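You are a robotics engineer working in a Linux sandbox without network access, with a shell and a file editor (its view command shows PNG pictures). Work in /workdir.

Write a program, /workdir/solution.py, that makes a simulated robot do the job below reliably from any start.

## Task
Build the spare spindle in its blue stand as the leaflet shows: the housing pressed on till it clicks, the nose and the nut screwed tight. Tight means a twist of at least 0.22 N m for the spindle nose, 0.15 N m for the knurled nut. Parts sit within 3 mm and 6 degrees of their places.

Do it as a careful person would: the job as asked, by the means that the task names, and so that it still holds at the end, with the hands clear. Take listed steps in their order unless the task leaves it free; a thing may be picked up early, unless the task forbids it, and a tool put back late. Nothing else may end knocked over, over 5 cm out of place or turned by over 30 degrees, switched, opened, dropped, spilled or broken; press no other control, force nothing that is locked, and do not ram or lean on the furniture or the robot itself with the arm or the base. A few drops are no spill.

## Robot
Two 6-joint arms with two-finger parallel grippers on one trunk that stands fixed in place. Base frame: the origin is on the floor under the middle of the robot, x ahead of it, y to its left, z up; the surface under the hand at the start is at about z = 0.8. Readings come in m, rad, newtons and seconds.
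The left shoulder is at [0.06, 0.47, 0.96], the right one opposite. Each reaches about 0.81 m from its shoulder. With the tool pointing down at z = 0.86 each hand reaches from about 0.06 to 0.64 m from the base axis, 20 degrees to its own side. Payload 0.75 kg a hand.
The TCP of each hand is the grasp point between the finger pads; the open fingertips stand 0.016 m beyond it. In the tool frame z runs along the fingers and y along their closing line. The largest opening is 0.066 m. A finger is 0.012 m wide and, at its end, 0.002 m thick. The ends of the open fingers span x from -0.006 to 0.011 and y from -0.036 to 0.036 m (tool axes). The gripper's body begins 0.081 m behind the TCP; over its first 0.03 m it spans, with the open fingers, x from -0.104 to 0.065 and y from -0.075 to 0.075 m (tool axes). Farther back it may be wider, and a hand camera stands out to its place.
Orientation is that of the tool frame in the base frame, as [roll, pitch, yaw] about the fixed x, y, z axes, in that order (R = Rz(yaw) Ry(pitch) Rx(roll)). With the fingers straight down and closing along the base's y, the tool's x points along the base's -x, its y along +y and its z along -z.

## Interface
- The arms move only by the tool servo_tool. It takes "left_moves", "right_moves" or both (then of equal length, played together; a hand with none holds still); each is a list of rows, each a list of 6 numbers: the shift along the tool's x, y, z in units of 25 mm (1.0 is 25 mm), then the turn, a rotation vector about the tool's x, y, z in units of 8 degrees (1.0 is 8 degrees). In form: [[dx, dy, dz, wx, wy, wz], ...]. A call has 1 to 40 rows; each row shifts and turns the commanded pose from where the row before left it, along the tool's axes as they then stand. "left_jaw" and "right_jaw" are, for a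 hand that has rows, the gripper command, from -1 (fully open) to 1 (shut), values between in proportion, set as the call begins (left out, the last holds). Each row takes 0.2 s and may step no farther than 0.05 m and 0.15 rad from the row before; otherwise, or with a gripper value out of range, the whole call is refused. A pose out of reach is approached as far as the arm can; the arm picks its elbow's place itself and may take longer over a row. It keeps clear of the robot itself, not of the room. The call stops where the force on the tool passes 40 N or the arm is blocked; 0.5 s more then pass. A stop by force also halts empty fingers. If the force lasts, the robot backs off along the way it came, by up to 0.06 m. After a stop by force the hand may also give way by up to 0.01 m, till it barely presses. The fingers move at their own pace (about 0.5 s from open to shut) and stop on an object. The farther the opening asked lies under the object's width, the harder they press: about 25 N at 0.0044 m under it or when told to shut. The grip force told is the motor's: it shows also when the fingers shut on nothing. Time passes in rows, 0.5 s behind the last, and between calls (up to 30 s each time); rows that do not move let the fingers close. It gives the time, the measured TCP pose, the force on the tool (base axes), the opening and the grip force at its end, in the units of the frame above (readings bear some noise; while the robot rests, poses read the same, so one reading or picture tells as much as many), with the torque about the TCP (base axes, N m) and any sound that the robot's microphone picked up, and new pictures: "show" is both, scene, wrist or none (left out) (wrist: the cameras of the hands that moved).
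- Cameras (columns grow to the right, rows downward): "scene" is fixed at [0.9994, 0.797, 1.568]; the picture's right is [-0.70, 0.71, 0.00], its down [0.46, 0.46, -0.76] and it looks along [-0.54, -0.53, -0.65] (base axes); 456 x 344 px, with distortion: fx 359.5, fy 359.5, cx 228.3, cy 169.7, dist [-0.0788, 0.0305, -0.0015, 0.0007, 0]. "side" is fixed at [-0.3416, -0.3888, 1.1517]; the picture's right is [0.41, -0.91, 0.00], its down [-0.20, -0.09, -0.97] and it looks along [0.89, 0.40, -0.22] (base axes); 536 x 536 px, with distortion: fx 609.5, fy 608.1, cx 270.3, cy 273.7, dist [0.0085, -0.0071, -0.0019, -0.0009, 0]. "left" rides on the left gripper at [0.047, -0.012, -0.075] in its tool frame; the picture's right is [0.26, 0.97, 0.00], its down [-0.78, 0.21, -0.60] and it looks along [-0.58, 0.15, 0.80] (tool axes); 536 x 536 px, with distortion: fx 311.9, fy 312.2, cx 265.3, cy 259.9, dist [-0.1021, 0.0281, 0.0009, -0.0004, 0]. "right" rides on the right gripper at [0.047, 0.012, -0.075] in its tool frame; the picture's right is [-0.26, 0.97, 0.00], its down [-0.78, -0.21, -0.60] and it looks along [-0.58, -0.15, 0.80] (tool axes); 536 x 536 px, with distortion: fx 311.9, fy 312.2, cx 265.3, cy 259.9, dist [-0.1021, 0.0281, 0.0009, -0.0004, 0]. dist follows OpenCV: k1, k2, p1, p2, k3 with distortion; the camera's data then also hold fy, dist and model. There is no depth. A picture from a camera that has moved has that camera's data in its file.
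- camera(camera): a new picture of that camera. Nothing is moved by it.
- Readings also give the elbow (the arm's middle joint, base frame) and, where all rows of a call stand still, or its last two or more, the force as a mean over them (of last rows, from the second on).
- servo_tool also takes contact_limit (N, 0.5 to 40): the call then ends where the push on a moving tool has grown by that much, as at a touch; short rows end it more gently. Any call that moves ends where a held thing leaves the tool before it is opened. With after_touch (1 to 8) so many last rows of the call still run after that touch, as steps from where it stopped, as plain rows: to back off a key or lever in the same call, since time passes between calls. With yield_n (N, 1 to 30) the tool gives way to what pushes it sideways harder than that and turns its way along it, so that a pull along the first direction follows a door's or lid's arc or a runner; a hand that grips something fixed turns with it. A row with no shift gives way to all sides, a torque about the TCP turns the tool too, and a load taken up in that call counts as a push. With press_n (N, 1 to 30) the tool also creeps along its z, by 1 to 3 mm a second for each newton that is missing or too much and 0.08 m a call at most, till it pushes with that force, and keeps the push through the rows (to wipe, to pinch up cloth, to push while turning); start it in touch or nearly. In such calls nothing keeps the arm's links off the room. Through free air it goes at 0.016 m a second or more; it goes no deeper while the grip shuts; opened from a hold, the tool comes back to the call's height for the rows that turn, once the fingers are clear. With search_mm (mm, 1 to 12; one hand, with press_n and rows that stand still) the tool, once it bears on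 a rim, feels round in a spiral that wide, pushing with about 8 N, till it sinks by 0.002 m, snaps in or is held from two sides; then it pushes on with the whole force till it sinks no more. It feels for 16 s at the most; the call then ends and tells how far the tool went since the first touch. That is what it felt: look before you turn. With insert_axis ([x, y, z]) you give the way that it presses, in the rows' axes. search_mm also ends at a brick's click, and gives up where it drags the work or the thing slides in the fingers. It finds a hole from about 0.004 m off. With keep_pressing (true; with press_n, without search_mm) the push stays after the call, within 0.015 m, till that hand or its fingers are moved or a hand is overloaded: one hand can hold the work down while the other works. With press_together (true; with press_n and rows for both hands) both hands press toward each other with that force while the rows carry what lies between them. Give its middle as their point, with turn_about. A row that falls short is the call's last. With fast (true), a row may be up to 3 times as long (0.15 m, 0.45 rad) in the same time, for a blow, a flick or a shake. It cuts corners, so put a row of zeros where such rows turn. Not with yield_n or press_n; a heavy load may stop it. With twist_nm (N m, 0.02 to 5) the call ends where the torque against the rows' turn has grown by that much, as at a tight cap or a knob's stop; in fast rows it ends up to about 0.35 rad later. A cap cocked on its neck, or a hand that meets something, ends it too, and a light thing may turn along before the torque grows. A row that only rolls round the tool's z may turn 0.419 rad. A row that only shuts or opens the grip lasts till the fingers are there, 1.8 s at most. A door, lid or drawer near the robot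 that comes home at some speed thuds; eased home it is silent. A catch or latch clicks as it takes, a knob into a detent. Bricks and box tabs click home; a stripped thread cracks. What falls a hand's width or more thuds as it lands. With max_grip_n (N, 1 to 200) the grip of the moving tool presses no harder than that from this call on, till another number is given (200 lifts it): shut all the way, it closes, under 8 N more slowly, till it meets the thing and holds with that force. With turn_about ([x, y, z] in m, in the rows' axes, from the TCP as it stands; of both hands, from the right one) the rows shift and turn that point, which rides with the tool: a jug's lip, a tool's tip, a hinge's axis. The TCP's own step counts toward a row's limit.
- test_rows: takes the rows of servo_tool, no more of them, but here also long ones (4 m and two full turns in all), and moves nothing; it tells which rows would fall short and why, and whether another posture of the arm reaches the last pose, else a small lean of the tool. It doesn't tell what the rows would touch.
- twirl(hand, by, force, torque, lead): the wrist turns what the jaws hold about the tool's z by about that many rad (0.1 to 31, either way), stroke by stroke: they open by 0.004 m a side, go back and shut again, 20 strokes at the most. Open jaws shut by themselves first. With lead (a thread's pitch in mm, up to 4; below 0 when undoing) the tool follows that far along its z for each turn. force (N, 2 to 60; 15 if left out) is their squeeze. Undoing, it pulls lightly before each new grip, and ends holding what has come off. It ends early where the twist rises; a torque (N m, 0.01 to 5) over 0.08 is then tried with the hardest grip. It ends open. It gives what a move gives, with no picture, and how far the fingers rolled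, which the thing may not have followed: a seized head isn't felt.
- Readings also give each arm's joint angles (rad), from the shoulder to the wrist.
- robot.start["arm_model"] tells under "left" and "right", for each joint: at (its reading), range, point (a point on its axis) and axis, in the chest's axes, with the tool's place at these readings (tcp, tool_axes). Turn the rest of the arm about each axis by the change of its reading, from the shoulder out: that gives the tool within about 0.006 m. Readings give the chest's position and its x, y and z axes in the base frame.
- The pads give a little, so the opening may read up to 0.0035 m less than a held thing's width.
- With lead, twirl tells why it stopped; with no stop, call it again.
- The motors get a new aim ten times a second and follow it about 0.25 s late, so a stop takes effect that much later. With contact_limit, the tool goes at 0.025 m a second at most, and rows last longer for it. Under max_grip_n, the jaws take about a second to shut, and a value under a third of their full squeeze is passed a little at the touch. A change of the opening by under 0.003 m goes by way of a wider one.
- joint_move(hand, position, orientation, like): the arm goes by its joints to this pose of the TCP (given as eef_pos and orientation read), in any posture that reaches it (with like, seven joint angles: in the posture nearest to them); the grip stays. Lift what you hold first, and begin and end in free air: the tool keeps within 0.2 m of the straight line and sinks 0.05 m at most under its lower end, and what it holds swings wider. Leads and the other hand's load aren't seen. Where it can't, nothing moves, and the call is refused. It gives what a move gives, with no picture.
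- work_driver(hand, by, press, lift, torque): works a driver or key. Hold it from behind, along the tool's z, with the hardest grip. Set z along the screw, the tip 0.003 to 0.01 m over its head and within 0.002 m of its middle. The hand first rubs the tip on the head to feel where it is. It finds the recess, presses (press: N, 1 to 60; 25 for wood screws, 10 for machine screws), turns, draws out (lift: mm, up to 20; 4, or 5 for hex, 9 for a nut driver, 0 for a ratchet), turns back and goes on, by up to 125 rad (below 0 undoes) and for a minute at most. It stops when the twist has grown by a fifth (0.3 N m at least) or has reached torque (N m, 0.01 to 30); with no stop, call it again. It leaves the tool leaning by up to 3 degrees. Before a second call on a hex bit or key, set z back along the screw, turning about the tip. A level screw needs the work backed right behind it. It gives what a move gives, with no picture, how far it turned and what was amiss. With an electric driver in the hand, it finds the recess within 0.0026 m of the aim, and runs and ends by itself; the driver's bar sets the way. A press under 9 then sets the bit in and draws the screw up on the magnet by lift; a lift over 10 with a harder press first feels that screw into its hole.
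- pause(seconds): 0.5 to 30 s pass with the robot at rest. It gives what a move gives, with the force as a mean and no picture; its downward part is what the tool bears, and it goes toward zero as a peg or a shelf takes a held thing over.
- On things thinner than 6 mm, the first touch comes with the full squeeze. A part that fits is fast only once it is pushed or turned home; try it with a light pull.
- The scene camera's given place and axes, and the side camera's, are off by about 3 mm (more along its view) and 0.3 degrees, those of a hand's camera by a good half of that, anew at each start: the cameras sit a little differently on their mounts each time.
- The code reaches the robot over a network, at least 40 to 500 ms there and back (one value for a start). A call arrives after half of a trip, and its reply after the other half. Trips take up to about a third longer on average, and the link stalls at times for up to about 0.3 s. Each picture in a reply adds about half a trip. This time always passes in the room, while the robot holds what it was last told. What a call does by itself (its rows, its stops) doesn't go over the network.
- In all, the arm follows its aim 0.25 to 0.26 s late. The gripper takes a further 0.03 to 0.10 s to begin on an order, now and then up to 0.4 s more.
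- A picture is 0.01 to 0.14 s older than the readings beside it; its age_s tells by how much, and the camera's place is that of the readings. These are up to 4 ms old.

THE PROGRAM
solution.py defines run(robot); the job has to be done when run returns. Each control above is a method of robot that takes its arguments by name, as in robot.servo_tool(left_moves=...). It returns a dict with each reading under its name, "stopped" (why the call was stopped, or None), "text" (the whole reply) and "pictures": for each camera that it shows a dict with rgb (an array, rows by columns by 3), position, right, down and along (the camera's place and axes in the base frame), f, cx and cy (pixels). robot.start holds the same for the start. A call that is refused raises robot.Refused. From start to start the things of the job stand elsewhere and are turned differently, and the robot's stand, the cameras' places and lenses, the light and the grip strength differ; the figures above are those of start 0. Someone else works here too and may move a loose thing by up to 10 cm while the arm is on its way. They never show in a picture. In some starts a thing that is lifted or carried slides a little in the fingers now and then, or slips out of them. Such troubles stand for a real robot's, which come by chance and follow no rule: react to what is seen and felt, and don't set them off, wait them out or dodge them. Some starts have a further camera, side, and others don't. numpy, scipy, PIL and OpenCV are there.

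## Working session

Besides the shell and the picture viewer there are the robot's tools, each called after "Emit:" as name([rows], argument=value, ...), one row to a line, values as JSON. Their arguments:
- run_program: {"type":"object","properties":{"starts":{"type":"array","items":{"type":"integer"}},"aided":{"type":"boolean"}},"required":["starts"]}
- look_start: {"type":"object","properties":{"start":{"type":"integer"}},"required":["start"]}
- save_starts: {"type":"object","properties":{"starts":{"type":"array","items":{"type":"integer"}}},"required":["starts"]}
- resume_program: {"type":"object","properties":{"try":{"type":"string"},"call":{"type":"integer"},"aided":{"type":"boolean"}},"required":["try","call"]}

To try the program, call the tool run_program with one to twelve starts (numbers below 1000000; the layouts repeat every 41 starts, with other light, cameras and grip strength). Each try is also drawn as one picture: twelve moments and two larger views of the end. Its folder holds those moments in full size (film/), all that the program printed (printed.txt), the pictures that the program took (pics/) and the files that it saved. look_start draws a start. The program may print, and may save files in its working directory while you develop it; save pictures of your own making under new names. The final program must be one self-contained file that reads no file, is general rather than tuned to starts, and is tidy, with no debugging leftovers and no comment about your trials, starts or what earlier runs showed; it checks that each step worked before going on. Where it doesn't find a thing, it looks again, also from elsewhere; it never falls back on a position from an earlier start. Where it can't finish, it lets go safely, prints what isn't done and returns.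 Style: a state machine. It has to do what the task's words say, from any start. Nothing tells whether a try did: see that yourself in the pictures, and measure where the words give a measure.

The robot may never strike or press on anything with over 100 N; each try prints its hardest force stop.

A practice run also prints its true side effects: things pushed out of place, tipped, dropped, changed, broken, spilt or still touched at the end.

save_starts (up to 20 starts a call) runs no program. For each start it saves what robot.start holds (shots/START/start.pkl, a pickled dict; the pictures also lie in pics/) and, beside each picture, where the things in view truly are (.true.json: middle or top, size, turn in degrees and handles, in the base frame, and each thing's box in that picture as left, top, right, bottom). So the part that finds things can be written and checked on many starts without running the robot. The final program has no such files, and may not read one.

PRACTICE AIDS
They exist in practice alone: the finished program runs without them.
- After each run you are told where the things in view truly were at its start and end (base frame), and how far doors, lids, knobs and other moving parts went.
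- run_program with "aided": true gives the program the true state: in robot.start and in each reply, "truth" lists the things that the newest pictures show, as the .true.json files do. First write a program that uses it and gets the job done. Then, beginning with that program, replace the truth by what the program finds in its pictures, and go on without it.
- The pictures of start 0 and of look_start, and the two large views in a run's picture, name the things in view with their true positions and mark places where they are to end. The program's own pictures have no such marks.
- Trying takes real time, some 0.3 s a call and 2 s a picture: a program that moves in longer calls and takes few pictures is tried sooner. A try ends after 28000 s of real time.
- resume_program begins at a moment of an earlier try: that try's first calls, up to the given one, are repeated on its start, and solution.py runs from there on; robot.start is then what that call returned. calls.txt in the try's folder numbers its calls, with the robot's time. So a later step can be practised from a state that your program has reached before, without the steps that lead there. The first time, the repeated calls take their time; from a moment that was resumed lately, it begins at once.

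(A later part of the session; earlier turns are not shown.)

```bash
cd /workdir; ls; ls src dev runs | head -150; wc -l src/*; df -h . | tail -1; free -m
```

```text
build.py
ckpt
dev
pics
runs
shots
solution.py
src
start0
v
dev:
__pycache__
ba.py
ba2.py
devtools.py
ed.py
exp_all.py
exp_cover.py
exp_screw.py
exp_survey.py
finger.pkl
finger.py
kin.py
logw.py
mask_left.npy
mask_right.npy
mock.py
mont.py
plot.py
poses007.pkl
poses007b.pkl
rect.py
show.py
spindle.py
stops.py
t1.py
t10.py
t11.py
t12.py
t13.py
t14.py
t15.py
t16.py
t17.py
t18.py
t19.py
t2.py
t20.py
t21.py
t22.py
t23.py
t24.py
t25.py
t26.py
t27.py
t28.py
t29.py
t3.py
t30.py
t31.py
t32.py
t33.py
t34.py
t4.py
t5.py
t6.py
t7.py
t8.py
t9.py
vis.py
zoom.py

runs:
004_start1
005_start1
006_start1
007_start1
008_start0
008_start13
008_start3
009_start0
009_start3
010_start0
011_start1
012_start1
013_start1
014_start1
015_start0
016_start0
017_start0
018_start0
019_start0
020_start0
021_start7
022_start7
023_start7
024_start7
025_start7
026_start7
027_start7
028_start7
029_start7
030_start7
031_start7
032_start0
032_start1
032_start2
032_start3
032_start4
032_start5
033_start7
034_start7
035_start7
036_start7
037_start7
038_start0
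038_start12
038_start23
038_start7
039_start45
039_start51
039_start54
039_start58
039_start59
039_start61
039_start65
039_start69
039_start72
039_start75
039_start76
039_start79

src:
10_geometry.py
20_shapes.py
30_kit.py
40_vision.py
50_arm.py
60_cell.py
65_finding.py
70_skills.py
80_threads.py
  106 src/10_geometry.py
  195 src/20_shapes.py
   67 src/30_kit.py
  169 src/40_vision.py
  288 src/50_arm.py
  224 src/60_cell.py
   19 src/65_finding.py
  105 src/70_skills.py
   67 src/80_threads.py
 1240 total
/dev/vda        252G  2.5G   79G   4% /
               total        used        free      shared  buff/cache   available
Mem:            3987         352        3387          13         471        3634
Swap:              0           0           0
```

```bash
cd /workdir; cat src/00* 2>/dev/null; cat src/10_geometry.py src/20_shapes.py src/30_kit.py
```

```text
"""Builds the spare spindle in its blue stand, in the order of the leaflet.

All places are kept in the frame of the kit board: the origin is on the mat under the middle of the stand, z is up.
The hand cameras fit wire models to the edges in their pictures. That finds the parts, and it also corrects each
arm's readings, which are off by some degrees.
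"""
import functools
import itertools

import cv2
import numpy as np
from scipy.sparse.csgraph import dijkstra
from scipy.spatial import ConvexHull
from scipy.spatial.distance import cdist
from scipy.spatial.transform import Rotation

MM = 1e-3
DEG = np.pi / 180
UP = np.array([0.0, 0.0, 1.0])


# ---------------------------------------------------------------- geometry

def unit(v):
    return v / (np.linalg.norm(v, axis=-1, keepdims=True) + 1e-15)


def cross(a, b):
    return a[..., [1, 2, 0]] * b[..., [2, 0, 1]] - a[..., [2, 0, 1]] * b[..., [1, 2, 0]]


def angle_between(a, b):
    return np.arccos(np.clip(unit(a) @ unit(b), -1, 1))


def about_y(a):
    c, s = np.cos(a), np.sin(a)
    return np.array([[c, 0, s], [0, 1, 0], [-s, 0, c]])


def about_z(a):
    c, s = np.cos(a), np.sin(a)
    return np.array([[c, -s, 0], [s, c, 0], [0, 0, 1]])


def rotation(vector):
    return cv2.Rodrigues(np.asarray(vector, float))[0]


def rotation_vector(matrix):
    return Rotation.from_matrix(matrix).as_rotvec()


def swing(a, b):
    """The least rotation that takes direction a to direction b."""
    axis = cross(a, b)
    if np.linalg.norm(axis) < 1e-9:
        axis = cross(a, np.array([0.6, 0.48, 0.64]))
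    return rotation(unit(axis) * angle_between(a, b))


def frame(turn=None, place=(0, 0, 0)):
    pose = np.eye(4)
    if turn is not None:
        pose[:3, :3] = turn
    pose[:3, 3] = place
    return pose


def inverse(pose):
    return frame(pose[:3, :3].T, -pose[:3, 3] @ pose[:3, :3])


def apply(pose, points):
    return points @ pose[:3, :3].T + pose[:3, 3]


def shifted(pose, by):
    return frame(pose[:3, :3], pose[:3, 3] + by)


def backed_off(pose, by):
    return pose @ frame(None, -UP * by)


def moved(pose, twist):
    """The pose shifted by twist[:3] and turned by twist[3:] about its own origin."""
    return frame(rotation(twist[3:]) @ pose[:3, :3], pose[:3, 3] + twist[:3])


def twist_between(start, end):
    return np.concatenate([end[:3, 3] - start[:3, 3], rotation_vector(end[:3, :3] @ start[:3, :3].T)])


def turned_about(pose, point, turn):
    return frame(turn @ pose[:3, :3], turn @ (pose[:3, 3] - point) + point)


def circle(count, phase=0.0):
    a = phase + np.arange(count) * 2 * np.pi / count
    return np.stack([np.cos(a), np.sin(a), 0 * a], 1)


def spread(place, turn):
    """Covariance of a pose from the deviations of its place and of its turn (one number or three each)."""
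    return np.diag(np.concatenate([np.broadcast_to(place, 3), np.broadcast_to(turn, 3)]) ** 2)
# ---------------------------------------------------------------- shapes
# A shape gives its edges as seen from an eye (points, tangents, outward normals, labels), tells which points it hides
# from that eye, and has a cloud of surface points for clearance checks. Sizes are given in mm.

class Lathe:
    """A turned body. The profile of (radius, height) runs outward along the bottom and up the outer wall."""

    def __init__(self, profile, faint=()):
        self.start = np.array([p[:2] for p in profile], float) * MM
        self.end = np.roll(self.start, -1, 0)
        along = unit(self.end - self.start)
        self.normal = np.stack([along[:, 1], -along[:, 0]], 1)
        self.corner_normal = unit(self.normal + np.roll(self.normal, 1, 0))
        self.rims = [i for i, (r, _) in enumerate(self.start) if r > 0 and i not in faint]
        self.walls = [i for i in range(len(profile))
                      if self.normal[i, 0] > 0.2 and self.end[i, 1] - self.start[i, 1] > 1.4 * MM]
        self.radius, self.height = self.start.max(0)
        self.middle = UP * (self.height + self.start[:, 1].min()) / 2
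        self.reach = np.hypot(self.radius, self.height - self.middle[2])
        levels = np.linspace(self.start[:, 1].min(), self.height, int(self.height / (5 * MM)) + 2)
        radii = [self.radius_at(z) for z in levels]
        self.cloud = np.vstack([circle(int(r / MM) + 6) * r + UP * z for r, z in zip(radii, levels)])

    def radius_at(self, z):
        (r0, z0), (r1, z1) = self.start.T, self.end.T
        spans = (z0 - 1e-9 <= z) & (z <= z1 + 1e-9) & (z1 > z0)
        return np.max((r0 + (r1 - r0) * (z - z0) / np.where(spans, z1 - z0, 1))[spans], initial=0)

    def edges(self, eye, step):
        found = []
        distance, bearing = np.hypot(eye[0], eye[1]), np.arctan2(eye[1], eye[0])
        for i in self.rims:
            r, z = self.start[i]
            out = circle(max(12, int(2 * np.pi * r / step)), bearing)
            normal = out * self.corner_normal[i, 0] + UP * self.corner_normal[i, 1]
            found.append((out * r + UP * z, cross(UP, out), normal, np.full(len(out), i)))
        for i in self.walls:
            (r, z), (nr, nz), run = self.start[i], self.normal[i], self.end[i] - self.start[i]
            grazing = (r - nz / nr * (eye[2] - z)) / max(distance, 1e-9)
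            if abs(grazing) < 1:
                count = max(1, int(np.linalg.norm(run) / step))
                line = self.start[i] + (np.arange(count)[:, None] + 0.5) / count * run
                for side in (-1, 1):
                    out = np.repeat(circle(1, bearing + side * np.arccos(grazing)), count, 0)
                    found.append((line[:, :1] * out + line[:, 1:] * UP, nr * UP - nz * out, nr * out + nz * UP,
                                  np.full(count, 100 + i)))
        return [np.concatenate(column) for column in zip(*found)]

    def crossings(self, points, eye):
        """For each point and face, how far along the way to the eye the face is met (nan where it is not)."""
        ray = eye - points
        a, b, c = [(u[:, :2] * v[:, :2]).sum(1)[:, None] for u, v in ((ray, ray), (points, ray), (points, points))]
        z, dz = points[:, 2:], ray[:, 2:]
        (r0, z0), (r1, z1) = self.start.T, self.end.T
        with np.errstate(all="ignore"):
            t = (z0 - z) / dz
            rr = a * t * t + 2 * b * t + c
            best = np.where((z0 == z1) & ((rr - r0 * r0) * (rr - r1 * r1) <= 0) & (t > 0) & (t < 1), t, np.nan)
            slope = (r1 - r0) / (z1 - z0)
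            u, v = r0 + slope * (z - z0), slope * dz
            a, b = a - v * v, b - u * v
            root = np.sqrt(b * b - a * (c - u * u))
            for t in ((root - b) / a, (-root - b) / a):
                at = z + t * dz
                best = np.fmax(best, np.where((t > 0) & (t < 1) & ((at - z0) * (at - z1) <= 0), t, np.nan))
        return best

    def hides(self, points, eye):
        return np.isfinite(self.crossings(points, eye)).any(1)


class Hull:
    """A convex body around some points."""

    def __init__(self, corners):
        self.corners = np.array(corners, float) * MM
        planes = np.unique(ConvexHull(self.corners).equations.round(7), axis=0)
        self.normals, self.offsets = planes[:, :3], planes[:, 3]
        self.middle = (self.corners.min(0) + self.corners.max(0)) / 2
        self.reach = np.linalg.norm(self.corners - self.middle, axis=1).max()
        bevels = [way for way in itertools.product((-1.0, 0, 1), repeat=3) if np.count_nonzero(way) > 1]
        self.ways = np.vstack([self.normals, unit(np.array(bevels))]).T
        self.extents = (self.corners @ self.ways).max(0)

    def wires(self):
        """Points along the edges and across the faces."""
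        pairs = {tuple(sorted(pair)) for face in ConvexHull(self.corners).simplices
                 for pair in itertools.combinations(face, 2)}
        points = np.vstack([np.linspace(a, b, int(np.linalg.norm(b - a) / 0.012) + 2) for a, b in self.corners[list(pairs)]])
        return points[np.unique((points / 0.005).round(), axis=0, return_index=True)[1]]

    def distance(self, points):
        return (points @ self.ways - self.extents).max(-1)

    def hides(self, points, eye):
        outside, rate = points @ self.normals.T + self.offsets, (eye - points) @ self.normals.T
        with np.errstate(all="ignore"):
            t = -outside / rate
        return np.where(rate < 0, t, 0).max(1, initial=0) < np.where(rate >= 0, t, 1).min(1, initial=1)


def box(x, y, z):
    return Hull(list(itertools.product(x, y, z)))


class Block(Hull):
    """An upright block with rounded corners. Its foot lies in its own shadow and gives no edge."""

    def __init__(self, length, width, bottom, top, rounding):
        self.half = np.array([length / 2 - rounding, width / 2 - rounding, 0]) * MM
        self.bottom, self.top, self.rounding = bottom * MM, top * MM, rounding * MM
        out = circle(16, np.pi / 16)
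        rim = out * self.rounding + np.sign(out) * self.half
        super().__init__(np.vstack([rim + UP * self.bottom, rim + UP * self.top]) / MM)
        rim = self.rim(4 * MM)[0]
        self.cloud = np.vstack([rim * scale + UP * self.top for scale in (1, 0.85, 0.7, 0.55)]
                               + [rim[::2] + UP * z for z in np.arange(self.bottom, self.top, 8 * MM)])

    def rim(self, step):
        points, normals = [], []
        for quarter in range(4):
            turn = about_z(quarter * np.pi / 2)
            a, b, _ = np.abs(self.half @ turn)
            count, bend = max(2, int(2 * b / step)), int(self.rounding * np.pi / 2 / step + 0.5)
            along = np.concatenate([((np.arange(count) + 0.5) / count * 2 - 1) * b, np.full(bend, b)])
            bearing = np.concatenate([np.zeros(count), (np.arange(bend) + 0.5) / max(bend, 1) * np.pi / 2])
            out = np.stack([np.cos(bearing), np.sin(bearing), 0 * bearing], 1)
            points.append((np.stack([a + 0 * along, along, 0 * along], 1) + out * self.rounding) @ turn.T)
            normals.append(out @ turn.T)
        return np.vstack(points), np.vstack(normals)

    def edges(self, eye, step):
        rim, out = self.rim(step)
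        found = [(rim + UP * self.top, cross(UP, out), unit(out + UP), np.zeros(len(rim), int))]
        count = int((self.top - self.bottom) / step)
        levels = self.bottom + (np.arange(count)[:, None] + 0.5) / max(count, 1) * (self.top - self.bottom)
        for signs, side in itertools.product(np.sign(circle(4, np.pi / 4)), (-1, 1)):
            corner = signs * self.half
            x, y, _ = eye - corner
            out = circle(1, np.arctan2(y, x) + side * np.arccos(min(1, self.rounding / np.hypot(x, y))))
            if count > 2 and (out * signs >= 0).all():
                out = np.repeat(out, count, 0)
                found.append((corner + out * self.rounding + levels * UP, UP + 0 * out, out, np.full(count, 100)))
        return [np.concatenate(column) for column in zip(*found)]


class Stand(Block):
    """The blue block with its round pocket."""

    def __init__(self):
        super().__init__(110, 110, 0, 33, 8)
        self.pocket = Lathe([(27.75, 33), (26.6, 31.7), (26.6, 25)], faint=(2,))
        self.pocket.corner_normal[:] = (-0.7, 0.7)
        self.pocket.walls = []

    def edges(self, eye, step):
        rims = self.pocket.edges(eye, step)
        rims[3] = rims[3] + 1
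        return [np.concatenate(pair) for pair in zip(super().edges(eye, step), rims)]

    def hides(self, points, eye):
        (mouth, _), (wall, level), (_, floor) = self.pocket.start
        within = (np.hypot(points[:, 0], points[:, 1]) < mouth) & (points[:, 2] > floor)
        out = points + (eye - points) * np.maximum((level - points[:, 2:]) / (eye[2] - points[:, 2:]), 0)
        walled = (np.hypot(out[:, 0], out[:, 1]) > wall) & (points[:, 2] < level)
        return np.where(within, walled, super().hides(points, eye))


class Thing:
    """A shape at a pose. `doubt` is the covariance of that pose, or None while the pose is taken as known."""

    def __init__(self, name, shape, pose=None, doubt=None):
        self.name, self.shape, self.pose, self.doubt = name, shape, pose, doubt

    @property
    def place(self):
        return self.pose[:3, 3]

    @property
    def axis(self):
        return self.pose[:3, 2]

    @property
    def middle(self):
        return apply(self.pose, self.shape.middle)

    def hides(self, points, eye):
        sight = unit(points - eye)
        offset = self.middle - eye
        hidden = offset @ offset - (sight @ offset) ** 2 < self.shape.reach ** 2
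        if hidden.any():
            back = inverse(self.pose)
            hidden[hidden] = self.shape.hides(apply(back, points[hidden]), apply(back, eye))
        return hidden
# ---------------------------------------------------------------- the kit

MAT_LEVEL = 0.81    # over the floor, roughly
TABLE = -10 * MM
STAND_TOP = 33 * MM
BOARD = Thing("board", box((-125, 135), (-280, 280), (-10, -2)), frame())

PROFILES = {
    "rear cover": [(5.1, 0), (25, 0), (26, 0.9), (26, 19), (21.8, 19), (21.8, 24.8), (20.6, 26), (14.2, 26), (13.2, 24.9),
                   (13.2, 20), (5.1, 20)],
    "small bearing": [(5.3, 0), (12.7, 0), (12.7, 12), (10.9, 12), (7.2, 12), (5.3, 12)],
    "rotor": [(0, 0), (4.8, 0), (4.8, 28), (7.7, 28), (7.7, 33), (14.5, 33), (14.5, 39.3), (14.5, 71.4), (14.5, 77.7),
              (12.3, 80), (9.9, 80), (9.9, 88), (7.2, 88), (7.2, 146.3), (7.2, 154.8), (5.3, 156), (5.3, 140), (0, 140)],
    "motor housing": [(22, 0), (26.1, 0), (26.1, 10.2), (26.1, 26.2), (26.1, 65), (23.8, 65), (23.8, 73.8), (23, 75),
                      (20.3, 75), (20.3, 60), (16, 60), (16, 10), (22, 10)],
    "cooling fan": [(8, 0), (19, 0), (19, 10), (17.4, 10), (10.6, 10), (8.3, 10)],
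    "large bearing": [(7.9, 0), (15.7, 0), (15.7, 13), (14, 13), (9.7, 13), (8, 13)],
    "spindle nose": [(24.5, 0), (27.6, 0), (27.6, 18.9), (20.1, 36), (8, 36), (8, 32), (24.5, 14)],
    "dust ring": [(7.7, 0), (14.1, 0), (14.1, 9), (8.5, 9), (7.7, 7.9)],
    "brass collet": [(3.2, 0), (3.9, 0), (5.2, 9.7), (5.9, 9.7), (5.9, 18), (3.9, 18), (3.2, 17)],
    "long trimming burr": [(0, 0), (2.3, 0), (2.8, 0.8), (2.8, 28.5), (4, 28.5), (4, 31.4), (3.4, 31.4), (3.4, 50), (0, 50)],
    "knurled nut": [(7.7, 0), (12.6, 0), (12.6, 18), (10.3, 22.6), (4.5, 22.6), (4.5, 18.5), (7.7, 18.5)],
}

# name: height of the grip on the part, height of its foot when it first meets its seat, and when it is home
PLACES = {
    "rear cover": (13, 33, 25),
    "small bearing": (9.5, 51, 45),
    "rotor": (66, 57, 29),
    "motor housing": (50, 185, 45),
    "cooling fan": (6, 185, 117),
    "large bearing": (8, 185, 127),
    "spindle nose": (11, 185, 110),
    "dust ring": (5.5, 185, 146),
    "brass collet": (15, 185, 175),
    "long trimming burr": (41, 193, 175),
    "knurled nut": (11, 225, 174),
}


class Part(Thing):
    def __init__(self, name):
        super().__init__(name, Lathe(PROFILES[name]))
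        self.grip, self.entry, self.seat = np.array(PLACES[name]) * MM
        self.width = 2 * self.shape.radius_at(self.grip)


def fixtures():
    """What is fixed to the board."""
    def at(x, y):
        return frame(None, (x * MM, y * MM, 0))
    return [Thing("board", Block(260, 560, -10, -0.5, 0.1), at(5, 0)),
            Thing("mat", Block(254, 554, -1, 0, 0.1), at(5, 0)),
            Thing("label", Block(13, 130, -1, 0.2, 0.1), at(-113, 0)),
            Thing("stand", Stand(), at(0, 0)),
            Thing("rotor block", Block(47, 47, 0, 30, 4.6), at(80, 225)),
            Thing("burr block", Block(103.5, 35, 0, 12, 4.7), at(55, -220))]


def furniture():
    """What stands around the board."""
    shelf = [(x, y, z) for x in (-120, 215) for y, z in ((-365, 365), (-365, 325), (-520, 225), (-520, 400))]
    easel = [(x, y, z) for y in (300, 770) for x, z in ((-110, -10), (10, 265), (40, 265), (130, -10))]
    return [Hull(shelf), Hull(easel), box((-175, 700), (-700, -490), (-10, 600)),
            box((170, 400), (-105, -70), (85, 135)), box((270, 400), (-125, -50), (-10, 135)),
            box((320, 650), (-300, 200), (-10, 280)), box((245, 345), (180, 600), (-10, 100)),
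            box((-900, -180), (-900, 900), (-100, 25))]
```

```bash
cd /workdir; cat src/40_vision.py src/50_arm.py
```

```text
# ---------------------------------------------------------------- pictures

class View:
    """A picture, its lens, and the camera's pose with its covariance."""

    def __init__(self, picture, pose, doubt=None, mask=None):
        self.rgb, self.pose, self.expected, self.doubt = picture["rgb"], pose, pose, doubt
        self.focal = np.array([picture["f"], picture.get("fy", picture["f"])])
        self.centre = np.array([picture["cx"], picture["cy"]])
        self.distortion = np.array(picture.get("dist", np.zeros(5)), float)
        self.size = np.array(self.rgb.shape[1::-1])
        self.smooth = cv2.GaussianBlur(self.rgb.astype(np.float32), (0, 0), 0.7)
        self.mask = np.zeros(self.rgb.shape[:2], np.uint8) if mask is None else mask
        self.agreement = 0.0

    @property
    def eye(self):
        return self.pose[:3, 3]

    def pixels(self, local):
        flat = np.clip(local[..., :2] / np.maximum(local[..., 2:], 1e-3), -2, 2)
        x, y = flat[..., 0], flat[..., 1]
        k1, k2, p1, p2, k3 = self.distortion
        r = x * x + y * y
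        gain = 1 + r * (k1 + r * (k2 + r * k3))
        return np.stack([x * gain + 2 * p1 * x * y + p2 * (r + 2 * x * x),
                         y * gain + p1 * (r + 2 * y * y) + 2 * p2 * x * y], -1) * self.focal + self.centre

    def project(self, points):
        return self.pixels((points - self.eye) @ self.pose[:3, :3])

    def rays(self, pixels):
        lens = np.array([[self.focal[0], 0, self.centre[0]], [0, self.focal[1], self.centre[1]], [0, 0, 1]])
        flat = cv2.undistortPointsIter(np.array(pixels, float).reshape(-1, 1, 2), lens, self.distortion, None, None,
                                       (cv2.TERM_CRITERIA_COUNT, 12, 0)).reshape(-1, 2)
        return unit(np.column_stack([flat, np.ones(len(flat))])) @ self.pose[:3, :3].T

    def on_level(self, pixels, z):
        rays = self.rays(pixels)
        return self.eye + rays * ((z - self.eye[2]) / np.minimum(rays[:, 2:], -1e-3))

    def shows(self, points):
        """Which points fall inside the picture and beside the hand's own fingers."""
        pixels = self.project(points)
        ok = ((points - self.eye) @ self.pose[:3, 2] > 0.02) & (pixels > 3).all(-1) & (pixels < self.size - 4).all(-1)
        ok[ok] = self.mask[pixels[ok, 1].astype(int), pixels[ok, 0].astype(int)] == 0
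        return ok

    def colours(self, pixels):
        pixels = pixels.astype(np.float32)
        return cv2.remap(self.smooth, pixels[..., 0], pixels[..., 1], cv2.INTER_LINEAR, borderMode=cv2.BORDER_REPLICATE)

    def outline(self, thing, hiders=(), spacing=3.0):
        """The visible edges of a thing, in its own frame: points, tangents, labels."""
        eye = apply(inverse(thing.pose), self.eye)
        step = spacing * np.linalg.norm(eye - thing.shape.middle) / self.focal[0]
        points, tangents, normals, labels = thing.shape.edges(eye, step)
        lifted = points + normals * 0.15 * MM
        placed = apply(thing.pose, lifted)
        ok = self.shows(placed)
        ok[ok] = ~thing.shape.hides(lifted[ok], eye)
        for hider in hiders:
            if hider is not thing and ok.any():
                ok[ok] = ~hider.hides(placed[ok], self.eye)
        return points[ok], tangents[ok], labels[ok]

    def across(self, points, tangents):
        """Pixels of edge points, the edges' normals there, and how far a point's shift moves it along that normal."""
        pixels = self.project(points)
        slopes = (self.project(points[:, None] + np.eye(3) * 1e-5) - pixels[:, None]) / 1e-5
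        along = unit(np.einsum("nij,ni->nj", slopes, tangents))
        normals = np.stack([along[:, 1], -along[:, 0]], 1)
        return pixels, normals, np.einsum("nij,nj->ni", slopes, normals)

    def steps(self, pixels, normals, reach):
        """Offsets and strengths (0 to 1) of the steps in colour along each normal."""
        k = np.arange(-reach - 1, reach + 2)
        line = pixels[:, None] + k[:, None] * normals[:, None]
        aside = 1.2 * np.stack([-normals[:, 1], normals[:, 0]], 1)[:, None]
        colour = (self.colours(line) + self.colours(line + aside) + self.colours(line - aside)) / 3
        slope = np.linalg.norm(colour[:, 2:] - colour[:, :-2], axis=2) / 2
        a, b, c = slope[:, :-2], slope[:, 1:-1], slope[:, 2:]
        offsets = k[2:-2] + np.clip(0.5 * (a - c) / np.minimum(a - 2 * b + c, -1e-6), -0.5, 0.5)
        contrast = (b / (colour[:, 2:-2].mean(2) + 25)) ** 2
        return offsets, np.where((b > a) & (b >= c), contrast / (contrast + 0.06 ** 2), 0)

    def edge_maps(self, blur):
        """Blurred edge strength for each of twelve directions."""
        gx, gy = (cv2.Sobel(self.smooth, cv2.CV_32F, *d) / 8 for d in ((1, 0), (0, 1)))
        xx, yy, xy = (gx * gx).sum(2), (gy * gy).sum(2), (gx * gy).sum(2)
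        contrast = (xx + yy) / (self.smooth.mean(2) + 25) ** 2
        strength = contrast / (contrast + 0.06 ** 2) * (self.mask == 0)
        direction = np.arctan2(2 * xy, xx - yy) / 2
        return np.array([cv2.GaussianBlur((strength * np.cos(direction - k * np.pi / 12) ** 8).astype(np.float32),
                                          (0, 0), blur) for k in range(12)])

    def edge_score(self, maps, pixels, normals):
        direction = np.round(np.arctan2(normals[..., 1], normals[..., 0]) * 12 / np.pi).astype(int) % 12
        whole = np.round(pixels).astype(int)
        inside = np.clip(whole, 0, self.size - 1)
        return maps[direction, inside[..., 1], inside[..., 0]] * (whole == inside).all(-1)


def nearest_steps(offsets, strengths, expected, width):
    """Where the picture's edge lies near each expected offset, and how surely there is one."""
    weight = strengths * np.exp(-0.5 * ((offsets - expected[:, None]) / width) ** 2)
    total = weight.sum(1)
    return (weight * offsets).sum(1) / (total + 1e-9), total / (total + 0.15)


def fit(views, things, hiders, widths=(3, 2, 1.3, 0.9, 0.7)):
    """Moves the cameras and things that are in doubt until the things' edges lie on those in the pictures.

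    `hiders` lists for each view what may stand in the way. Returns for each view and thing how many edge points
    were in sight and what share of them was found.
    """
    free = [item for item in list(views) + list(things) if item.doubt is not None]
    slot = {item: np.arange(6 * k, 6 * k + 6) for k, item in enumerate(free)}
    first = {item: item.expected if item in views else item.pose for item in free}
    prior = np.zeros((6 * len(free),) * 2)
    for item in free:
        prior[np.ix_(slot[item], slot[item])] = np.linalg.inv(item.doubt)
    support, outlines, matrix = {}, {}, prior
    for stage, width in enumerate(widths):
        if stage % 2 == 0:
            outlines = {(view, thing): view.outline(thing, hidden, 3.0 if width < 1.5 else 4.5)
                        for view, hidden in zip(views, hiders) for thing in things}
        terms = []
        for (view, thing), (points, tangents, _) in outlines.items():
            support[view, thing] = (len(points), 0.0)
            if len(points):
                points = apply(thing.pose, points)
                pixels, normals, pull = view.across(points, tangents @ thing.pose[:3, :3].T)
                jacobian = np.zeros((len(points), len(prior)))
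                for item, sign in ((view, -1), (thing, 1)):
                    if item in slot:
                        jacobian[:, slot[item]] = sign * np.hstack([pull, cross(points - item.pose[:3, 3], pull)])
                terms.append((view, thing, jacobian, *view.steps(pixels, normals, int(2.5 * width + 2))))
        so_far = np.concatenate([twist_between(first[item], item.pose) for item in free] + [[]])
        change = np.zeros(len(prior))
        for _ in range(5):
            matrix, vector = prior.copy(), -prior @ so_far
            for view, thing, jacobian, offsets, strengths in terms:
                offset, sure = nearest_steps(offsets, strengths, jacobian @ change, width)
                weighted = jacobian.T * sure / (2 * width) ** 2
                matrix += weighted @ jacobian
                vector += weighted @ offset
                support[view, thing] = (len(sure), sure.mean())
            change = np.linalg.solve(matrix, vector)
        for item in free:
            item.pose = moved(item.pose, change[slot[item]])
    doubt = np.linalg.inv(matrix)
    for item in free:
        item.doubt = doubt[np.ix_(slot[item], slot[item])]
    return support


def turn_onto_edges(view, things, pivot, span, step):
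    """Turns the camera about a pivot, within a span, to where the things' edges match best."""
    outlines = [(thing, *view.outline(thing, things, 7.0)[:2]) for thing in things]
    points = np.vstack([apply(thing.pose, p) for thing, p, _ in outlines])
    if len(points) == 0:
        return
    normals = view.across(points, np.vstack([t @ thing.pose[:3, :3].T for thing, _, t in outlines]))[1]
    maps = view.edge_maps(0.45 * step * view.focal[0])
    turns = Rotation.from_rotvec(list(itertools.product(np.arange(-span, span + 1e-6, step), repeat=3))).as_matrix()
    scores = np.concatenate([view.edge_score(maps, view.project((points - pivot) @ batch + pivot), normals).sum(1)
                             for batch in np.array_split(turns, 1 + len(turns) // 200)])
    view.pose = turned_about(view.pose, pivot, turns[scores.argmax()])
# ---------------------------------------------------------------- arms

UPPER_ARM, FOREARM, HAND, BEND = 0.30594, 0.3, 0.1997, 0.1974
LOWEST = np.array([-3.0, -1.75, 0.1, -2.9, 0.2, -2.9])
HIGHEST = np.array([3.0, 1.17, 3.0, 2.9, 2.1, 2.9])
SLACK = np.array([2.5, 8.0, 7.0, 2.0, 4.0, 1.5]) * 1e-3    # half of each joint's dead band, rad
SAG = np.array([0.0, -8.0, -7.5, 0.0, -2.0, 0.0]) * 1e-3   # command less reading in the middle of that band
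STIFFNESS = np.array([43.0, 265.0, 227.0, 10.4, 37.0, 10.4])  # N m per rad
FULL_OPENING = 0.066
PINCH = np.array([4.0, 0, 15.0]) * MM                       # where the fingertips bear on a part

# One finger, in the tool frame less half the opening: its tip and its root, and the edges that its camera sees well.
FINGER = [[(x, y, 15.9) for x in (-1.6, 8.4) for y in (0, 1.6)] + [(x, y, -37) for x in (-20, 19) for y in (5, 24.5)],
          [(x, y, z) for y in (5.5, 27) for x, z in
           ((19, -37), (26, -44), (28, -51), (25, -58), (19, -81), (-21, -81), (-25.5, -52), (-20, -37))]]
FINGER_EDGES = np.array([[(-3.02, 0.22, 11.45), (-23.67, 5.90, -46.53)], [(-0.96, -0.17, 15.64), (7.31, 0.08, 16.36)],
                         [(0.81, 2.00, -5.16), (-15.66, 6.43, -52.02)], [(2.49, 1.92, -4.32), (9.50, 5.25, -39.49)],
                         [(9.28, 2.34, 11.82), (14.92, 14.76, -16.41)]]) * MM
FINGER_HULLS = [(side, Hull(np.array(corners) * (1, side, 1))) for corners in FINGER for side in (-1, 1)]
PALM_HULLS = [box((-104, -20), (-24, 24), (-130, -81)), box((-34, 30), (-75, 75), (-112, -81)),
              box((25, 65), (-35, 35), (-112, -70)), box((-45, 45), (-45, 45), (-235, -112))]


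def hand_hulls(tool, opening):
    return ([Thing("finger", hull, shifted(tool, tool[:3, 1] * side * opening / 2)) for side, hull in FINGER_HULLS]
            + [Thing("palm", hull, tool) for hull in PALM_HULLS])


class FingerEdges:
    """The edges of both open fingers, as a shape."""
    middle = np.zeros(3)

    def __init__(self, opening):
        t = np.linspace(0, 1, 25)[:, None, None]
        start, end = FINGER_EDGES[:, 0], FINGER_EDGES[:, 1]
        points = (start + t * (end - start)).reshape(-1, 3) + (0, opening / 2, 0)
        tangents = np.tile(unit(end - start), (len(t), 1))
        self.points, self.tangents = (np.vstack([v, v * (1, -1, 1)]) for v in (points, tangents))

    def edges(self, eye, step):
        return self.points, self.tangents, 0 * self.points, np.zeros(len(self.points), int)

    def hides(self, points, eye):
        return np.zeros(len(points), bool)


class Arm:
    """One arm: its readings, its command, and a Kalman filter on how the true pose differs from the read one.

    The filter's states are offsets of the six joints, sag of three of them, a shift and a tilt of the shoulder, an
    offset of the tool, and a rest that holds only near the present posture.
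    """
    REST = np.repeat([0.7 * MM, 0.15 * DEG], 3)
    PRIOR = np.concatenate([np.array([1.5, 1, 1, 3, 3, 3]) * DEG, np.full(3, 1 * DEG), np.array([20, 20, 10]) * MM,
                            np.full(2, 0.3 * DEG), np.repeat([1 * MM, 0.2 * DEG], 3), REST])

    def __init__(self, side, reply):
        self.side, self.sign = side, 1 if side == "left" else -1
        self.shoulder = np.array([0.06, 0.47 * self.sign, 0.96])
        self.base = frame()
        self.errors, self.doubt = np.zeros(len(self.PRIOR)), np.diag(self.PRIOR ** 2)
        self.q = self.seen_at = None
        self.read(reply)
        self.edges = np.array([SAG - SLACK, SAG + SLACK])
        self.aim = self.forward(self.q + self.band(self.q).mean(0))
        self.jaw = FULL_OPENING
        self.held = self.in_hand = None
        self.mount = None
        self.parked = np.array([-1.15 * self.sign, -0.8, 2.25, 0, 1.1, 0])

    # kinematics as the motors tell it, in the robot's frame

    def links(self, q):
        """The tool's pose, and each joint's axis with a point on it."""
        waist = about_z(q[0])
        fore = waist @ about_y(q[1] + q[2])
        rolled = fore @ about_z(q[3])
        tool = rolled @ about_y(q[4]) @ about_z(q[5])
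        elbow = self.shoulder + UPPER_ARM * (waist @ about_y(q[1] + BEND))[:, 2]
        wrist = elbow + FOREARM * fore[:, 2]
        axes = np.array([UP, waist[:, 1], waist[:, 1], fore[:, 2], rolled[:, 1], tool[:, 2]])
        return frame(tool, wrist + HAND * tool[:, 2]), axes, np.array([self.shoulder] * 2 + [elbow] + [wrist] * 3)

    def forward(self, q):
        return self.links(q)[0]

    def jacobian(self, q, point=np.zeros(3)):
        """Twist of a point of the tool for each joint's turn."""
        tool, axes, pivots = self.links(q)
        return np.hstack([cross(axes, apply(tool, point) - pivots), axes]).T

    def backward(self, tool):
        """Joints for a pose, with the elbow up and the wrist bent forward; None if it is out of reach."""
        x, y, z = wrist = tool[:3, 3] - HAND * tool[:3, 2] - self.shoulder
        bend = (wrist @ wrist - UPPER_ARM ** 2 - FOREARM ** 2) / (2 * UPPER_ARM * FOREARM)
        if abs(bend) > 1:
            return None
        waist, elbow = np.arctan2(y, x), np.arccos(bend)
        lift = np.arctan2(np.hypot(x, y), z) - np.arctan2(FOREARM * np.sin(elbow), UPPER_ARM + FOREARM * bend)
        hand = (about_z(waist) @ about_y(lift + elbow)).T @ tool[:3, :3]
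        return np.array([waist, lift - BEND, elbow + BEND, np.arctan2(hand[1, 2], hand[0, 2]),
                         np.arccos(np.clip(hand[2, 2], -1, 1)), np.arctan2(hand[2, 1], -hand[2, 0])])

    def nearest(self, tool, q, damping=0.003):
        """Joints for a pose, found by small steps from q."""
        for _ in range(6):
            jacobian, miss = self.jacobian(q), twist_between(self.forward(q), tool)
            q = q + np.linalg.solve(jacobian.T @ jacobian + damping ** 2 * np.eye(6), jacobian.T @ miss)
        return q

    def read(self, reply):
        def value(name):
            return np.array(reply[f"{self.side}_{name}"], float)
        joints = value("joint angles")[[0, 1, 3, 4, 5, 6]] * np.array([-self.sign, 1, 1, -self.sign, 1, -self.sign])
        pose = frame(Rotation.from_euler("xyz", value("orientation")).as_matrix(), value("eef_pos"))
        self.q = self.nearest(pose, joints, 0.02)
        self.unexplained = inverse(self.forward(self.q)) @ pose
        self.opening = float(value("gripper_width"))
        self.force, self.torque = value("force"), value("torque")

    # the true pose, in the board's frame

    def tool_at(self, q, errors=None):
        e = self.errors if errors is None else errors
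        upper, fore, hand = np.sin(q[1] + BEND), np.sin(q[1] + q[2]), np.sin(q[1] + q[2] + q[4] * np.cos(q[3]))
        sag = np.array([0, e[6] * (0.55 * upper + 0.35 * fore + 0.1 * hand), e[7] * (0.78 * fore + 0.22 * hand),
                        0, e[8] * hand, 0])
        tool = turned_about(self.forward(q + e[:6] + sag), self.shoulder, rotation([e[12], e[13], 0]))
        return moved(self.base @ shifted(tool, e[9:12]) @ moved(frame(), e[14:20]), e[20:])

    @property
    def tool(self):
        return self.tool_at(self.q) @ self.unexplained

    def joints_for(self, tool, near=None):
        """The readings at which the tool truly has that pose; None if it is out of reach."""
        q = self.backward(inverse(self.base) @ tool) if near is None else near
        for _ in range(3 if near is None else 4):
            if q is None:
                return None
            wanted = self.forward(q) @ inverse(self.tool_at(q)) @ tool
            q = self.backward(wanted) if near is None else self.nearest(wanted, q)
        return q

    def heading(self, point):
        """The bearing of a point from the shoulder."""
        x, y, _ = point - apply(self.base, self.shoulder)
        return np.arctan2(y, x)

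    def strain(self, q):
        """How awkward a posture is; infinite if the arm cannot take it."""
        if q is None or (q < LOWEST).any() or (q > HIGHEST).any() or q[2] < 0.52:
            return np.inf
        return (min((q[3] / 0.9) ** 2, 1 + abs(q[3]) / 2) + (q[5] / 2.5) ** 2 + (max(0.85 - q[2], 0) / 0.3) ** 2
                + (max(0.42 - q[4], 0) / 0.12) ** 2)

    def spheres(self, q):
        """Spheres (x, y, z, radius) around the forearm and the hand."""
        tool, _, pivots = self.links(q)
        forearm = pivots[2] + np.linspace(0, 1, 6)[:, None] * (pivots[3] - pivots[2])
        hand = np.array([(0, 0, -150, 50), (0, 45, -100, 40), (0, -45, -100, 40), (35, 0, -95, 38), (-68, 0, -100, 42)]
                        + [(0, side * (self.opening / MM / 2 + y), z, r) for side in (-1, 1)
                           for y, z, r in ((15, -50, 30), (10, -18, 20), (3, 6, 12))]) * MM
        points = apply(self.base, np.vstack([forearm, apply(tool, hand[:, :3])]) + self.errors[9:12])
        return np.column_stack([points, np.concatenate([np.full(6, 0.045), hand[:, 3]])])

    def cloud(self, q, opening):
        """Points (x, y, z, radius) of the forearm and the hand."""
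        points = np.vstack([apply(hull.pose, hull.shape.wires) for hull in hand_hulls(self.tool_at(q), opening)])
        return np.vstack([self.spheres(q)[:6], np.column_stack([points, np.full(len(points), 4 * MM)])])

    def camera(self):
        """The camera's pose, and its change with each state of the filter."""
        if self.seen_at is not None:
            keep = np.exp(-np.abs(self.q - self.seen_at).sum() / 1.0 - 0.02)
            scale = np.concatenate([np.ones(20), np.full(6, keep)])
            self.errors = self.errors * scale
            self.doubt = self.doubt * np.outer(scale, scale) + np.diag((1 - scale ** 2) * self.PRIOR ** 2)
        self.seen_at = self.q
        mount = self.unexplained @ self.mount
        pose = self.tool_at(self.q) @ mount
        slopes = [twist_between(pose, self.tool_at(self.q, self.errors + step) @ mount) / 1e-6
                  for step in np.eye(len(self.errors)) * 1e-6]
        return pose, np.array(slopes).T

    def view(self, picture):
        pose, slopes = self.camera()
        view = View(picture, pose, slopes @ self.doubt @ slopes.T)
        for hull in hand_hulls(self.tool, self.opening)[:4]:
            corners = hull.shape.corners
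            t = np.linspace(0, 1, 7)[:, None, None, None]
            points = apply(hull.pose, (corners[:, None] * t + corners * (1 - t)).reshape(-1, 3))
            points = points[(points - view.eye) @ view.pose[:3, 2] > 8 * MM]
            cv2.fillConvexPoly(view.mask, cv2.convexHull(np.round(view.project(points)).astype(np.int32)), 1)
        view.mask = cv2.dilate(view.mask, cv2.getStructuringElement(cv2.MORPH_ELLIPSE, (9, 9)))
        view.slopes = slopes
        return view

    def learn(self, view):
        """Takes a view's fitted camera pose into the filter."""
        slopes = view.slopes
        before = slopes @ self.doubt @ slopes.T
        gain = self.doubt @ slopes.T @ np.linalg.inv(before)
        self.doubt = self.doubt - gain @ (before - view.doubt) @ gain.T
        for _ in range(3):
            pose = self.tool_at(self.q) @ self.unexplained @ self.mount
            self.errors = self.errors + gain @ twist_between(pose, view.pose)

    def find_mount(self, picture, reply):
        """Finds how the camera sits on the hand from the edges of the open fingers."""
        read = frame(Rotation.from_euler("xyz", reply[f"{self.side}_orientation"]).as_matrix(),
                     reply[f"{self.side}_eef_pos"])
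        view = View(picture, inverse(read) @ camera_pose(picture), spread(1.5 * MM, 0.2 * DEG))
        fit([view], [Thing("fingers", FingerEdges(self.opening), frame())], [[]], (6, 4, 3, 2, 1.3, 0.9, 0.7))
        self.mount = view.pose

    # commands

    def band(self, q):
        """Command less reading of each joint while it turns back and forth. The shoulder's band grows with the reach."""
        reach = max(0, 0.55 * np.sin(q[1] + BEND) + 0.4 * np.sin(q[1] + q[2]))
        return self.edges - np.outer([43e-3, 7e-3], [0, reach, 0, 0, 0, 0])

    def lag(self):
        return self.nearest(self.aim, self.q, 0.02) - self.q

    def learn_band(self, before):
        """A joint that has just moved freely stands at an edge of its dead band, which shows where that edge lies."""
        motion, (low, high) = self.q - before, self.lag() - self.band(self.q)
        back, forth = (0.9 * np.clip(sense * motion / 3e-3 - 0.7, 0, 1) for sense in (-1, 1))
        low, high = np.where(low < 0, 0.7 + back / 4, back) * low, np.where(high > 0, 0.7 + forth / 4, forth) * high
        width = np.clip(self.edges[1] - self.edges[0] + 0.3 * (high - low), 1.2 * SLACK, 3.5 * SLACK)
        self.edges = np.where(abs(low) > abs(high), self.edges[0] + low + np.outer([0, 1], width),
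                              self.edges[1] + high - np.outer([1, 0], width))

    def rows(self, path, pace, push):
        """Rows along a path of joints. Each joint's command leads by its dead band, and by what makes the push.

        The pace is a share of the longest plain row. From 1 on each point of the path is one row; over 1 a fast one.
        """
        low, high = self.band(self.q)
        rows, last, within = [], self.q, np.clip((self.lag() - low) / (high - low), 0, 1)
        for goal in path:
            jacobian, (low, high) = self.jacobian(last), self.band(goal)
            within = np.clip(within + (goal - last) / 4e-3, 0, 1)
            lead = low + within * (high - low) + jacobian.T @ push / STIFFNESS
            travel = np.abs(jacobian * (goal - last))
            length = max(np.linalg.norm(travel[:3].sum(1)) / 0.05, np.linalg.norm(travel[3:].sum(1)) / 0.17)
            count = int(length / pace) if pace < 1 else 0
            for share in np.linspace(0, 1, count + 2)[0 if count else 1:]:
                rows += self.rows_to(self.forward(last + share * (goal - last) + lead), pace=max(1, pace))
            last = goal
        return rows

    def rows_to(self, aim, step=0.047, pace=1):
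        twist = twist_between(self.aim, aim)
        count = 1 + int(max(np.linalg.norm(twist[:3]) / step, np.linalg.norm(twist[3:]) / 0.148) / pace)
        rows = []
        for _ in range(count):
            local = twist.reshape(2, 3) @ self.aim[:3, :3] / count
            rows.append([float(v) for v in (local / [[0.025], [8 * DEG]]).ravel()])
            self.aim = moved(self.aim, twist / count)
        return rows

    def nudged(self, point, shift, turn):
        """The command that shifts a point of the tool so far, though some joints may stay within their dead bands."""
        low, high = self.band(self.q)
        lag, jacobian = np.clip(self.lag(), low, high), self.jacobian(self.q)
        joints = np.linalg.solve(jacobian.T @ jacobian + 1e-4 * np.eye(6), jacobian.T)
        here = apply(self.tool_at(self.q), point)
        lever = np.array([apply(self.tool_at(self.q + step), point) - here for step in np.eye(6) * 1e-6]).T / 1e-6
        command = np.concatenate([shift, turn]).reshape(2, 3) @ self.base[:3, :3]
        for _ in range(200):
            lead = lag + joints @ command.ravel()
            command[0] += 0.4 * (shift - lever @ (lead - np.clip(lead, low, high))) @ self.base[:3, :3]
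        return moved(self.aim, command.ravel())

    def slant(self, q, aside):
        """A steep way down, per unit of height, along which neither the shoulder nor the elbow has to turn back."""
        _, axes, pivots = self.links(q)
        shoulder, elbow = cross(axes[1], pivots[3] - pivots[1:3])
        way = 0.5 * shoulder / -shoulder[2] + 0.5 * elbow / -elbow[2] + UP
        return self.base[:3, :3] @ (way / max(1, np.linalg.norm(way) / 0.3) - UP + aside * axes[1])


def camera_pose(picture):
    axes = np.column_stack([picture["right"], picture["down"], picture["along"]])
    return frame(Rotation.from_matrix(axes).as_matrix(), picture["position"])
```

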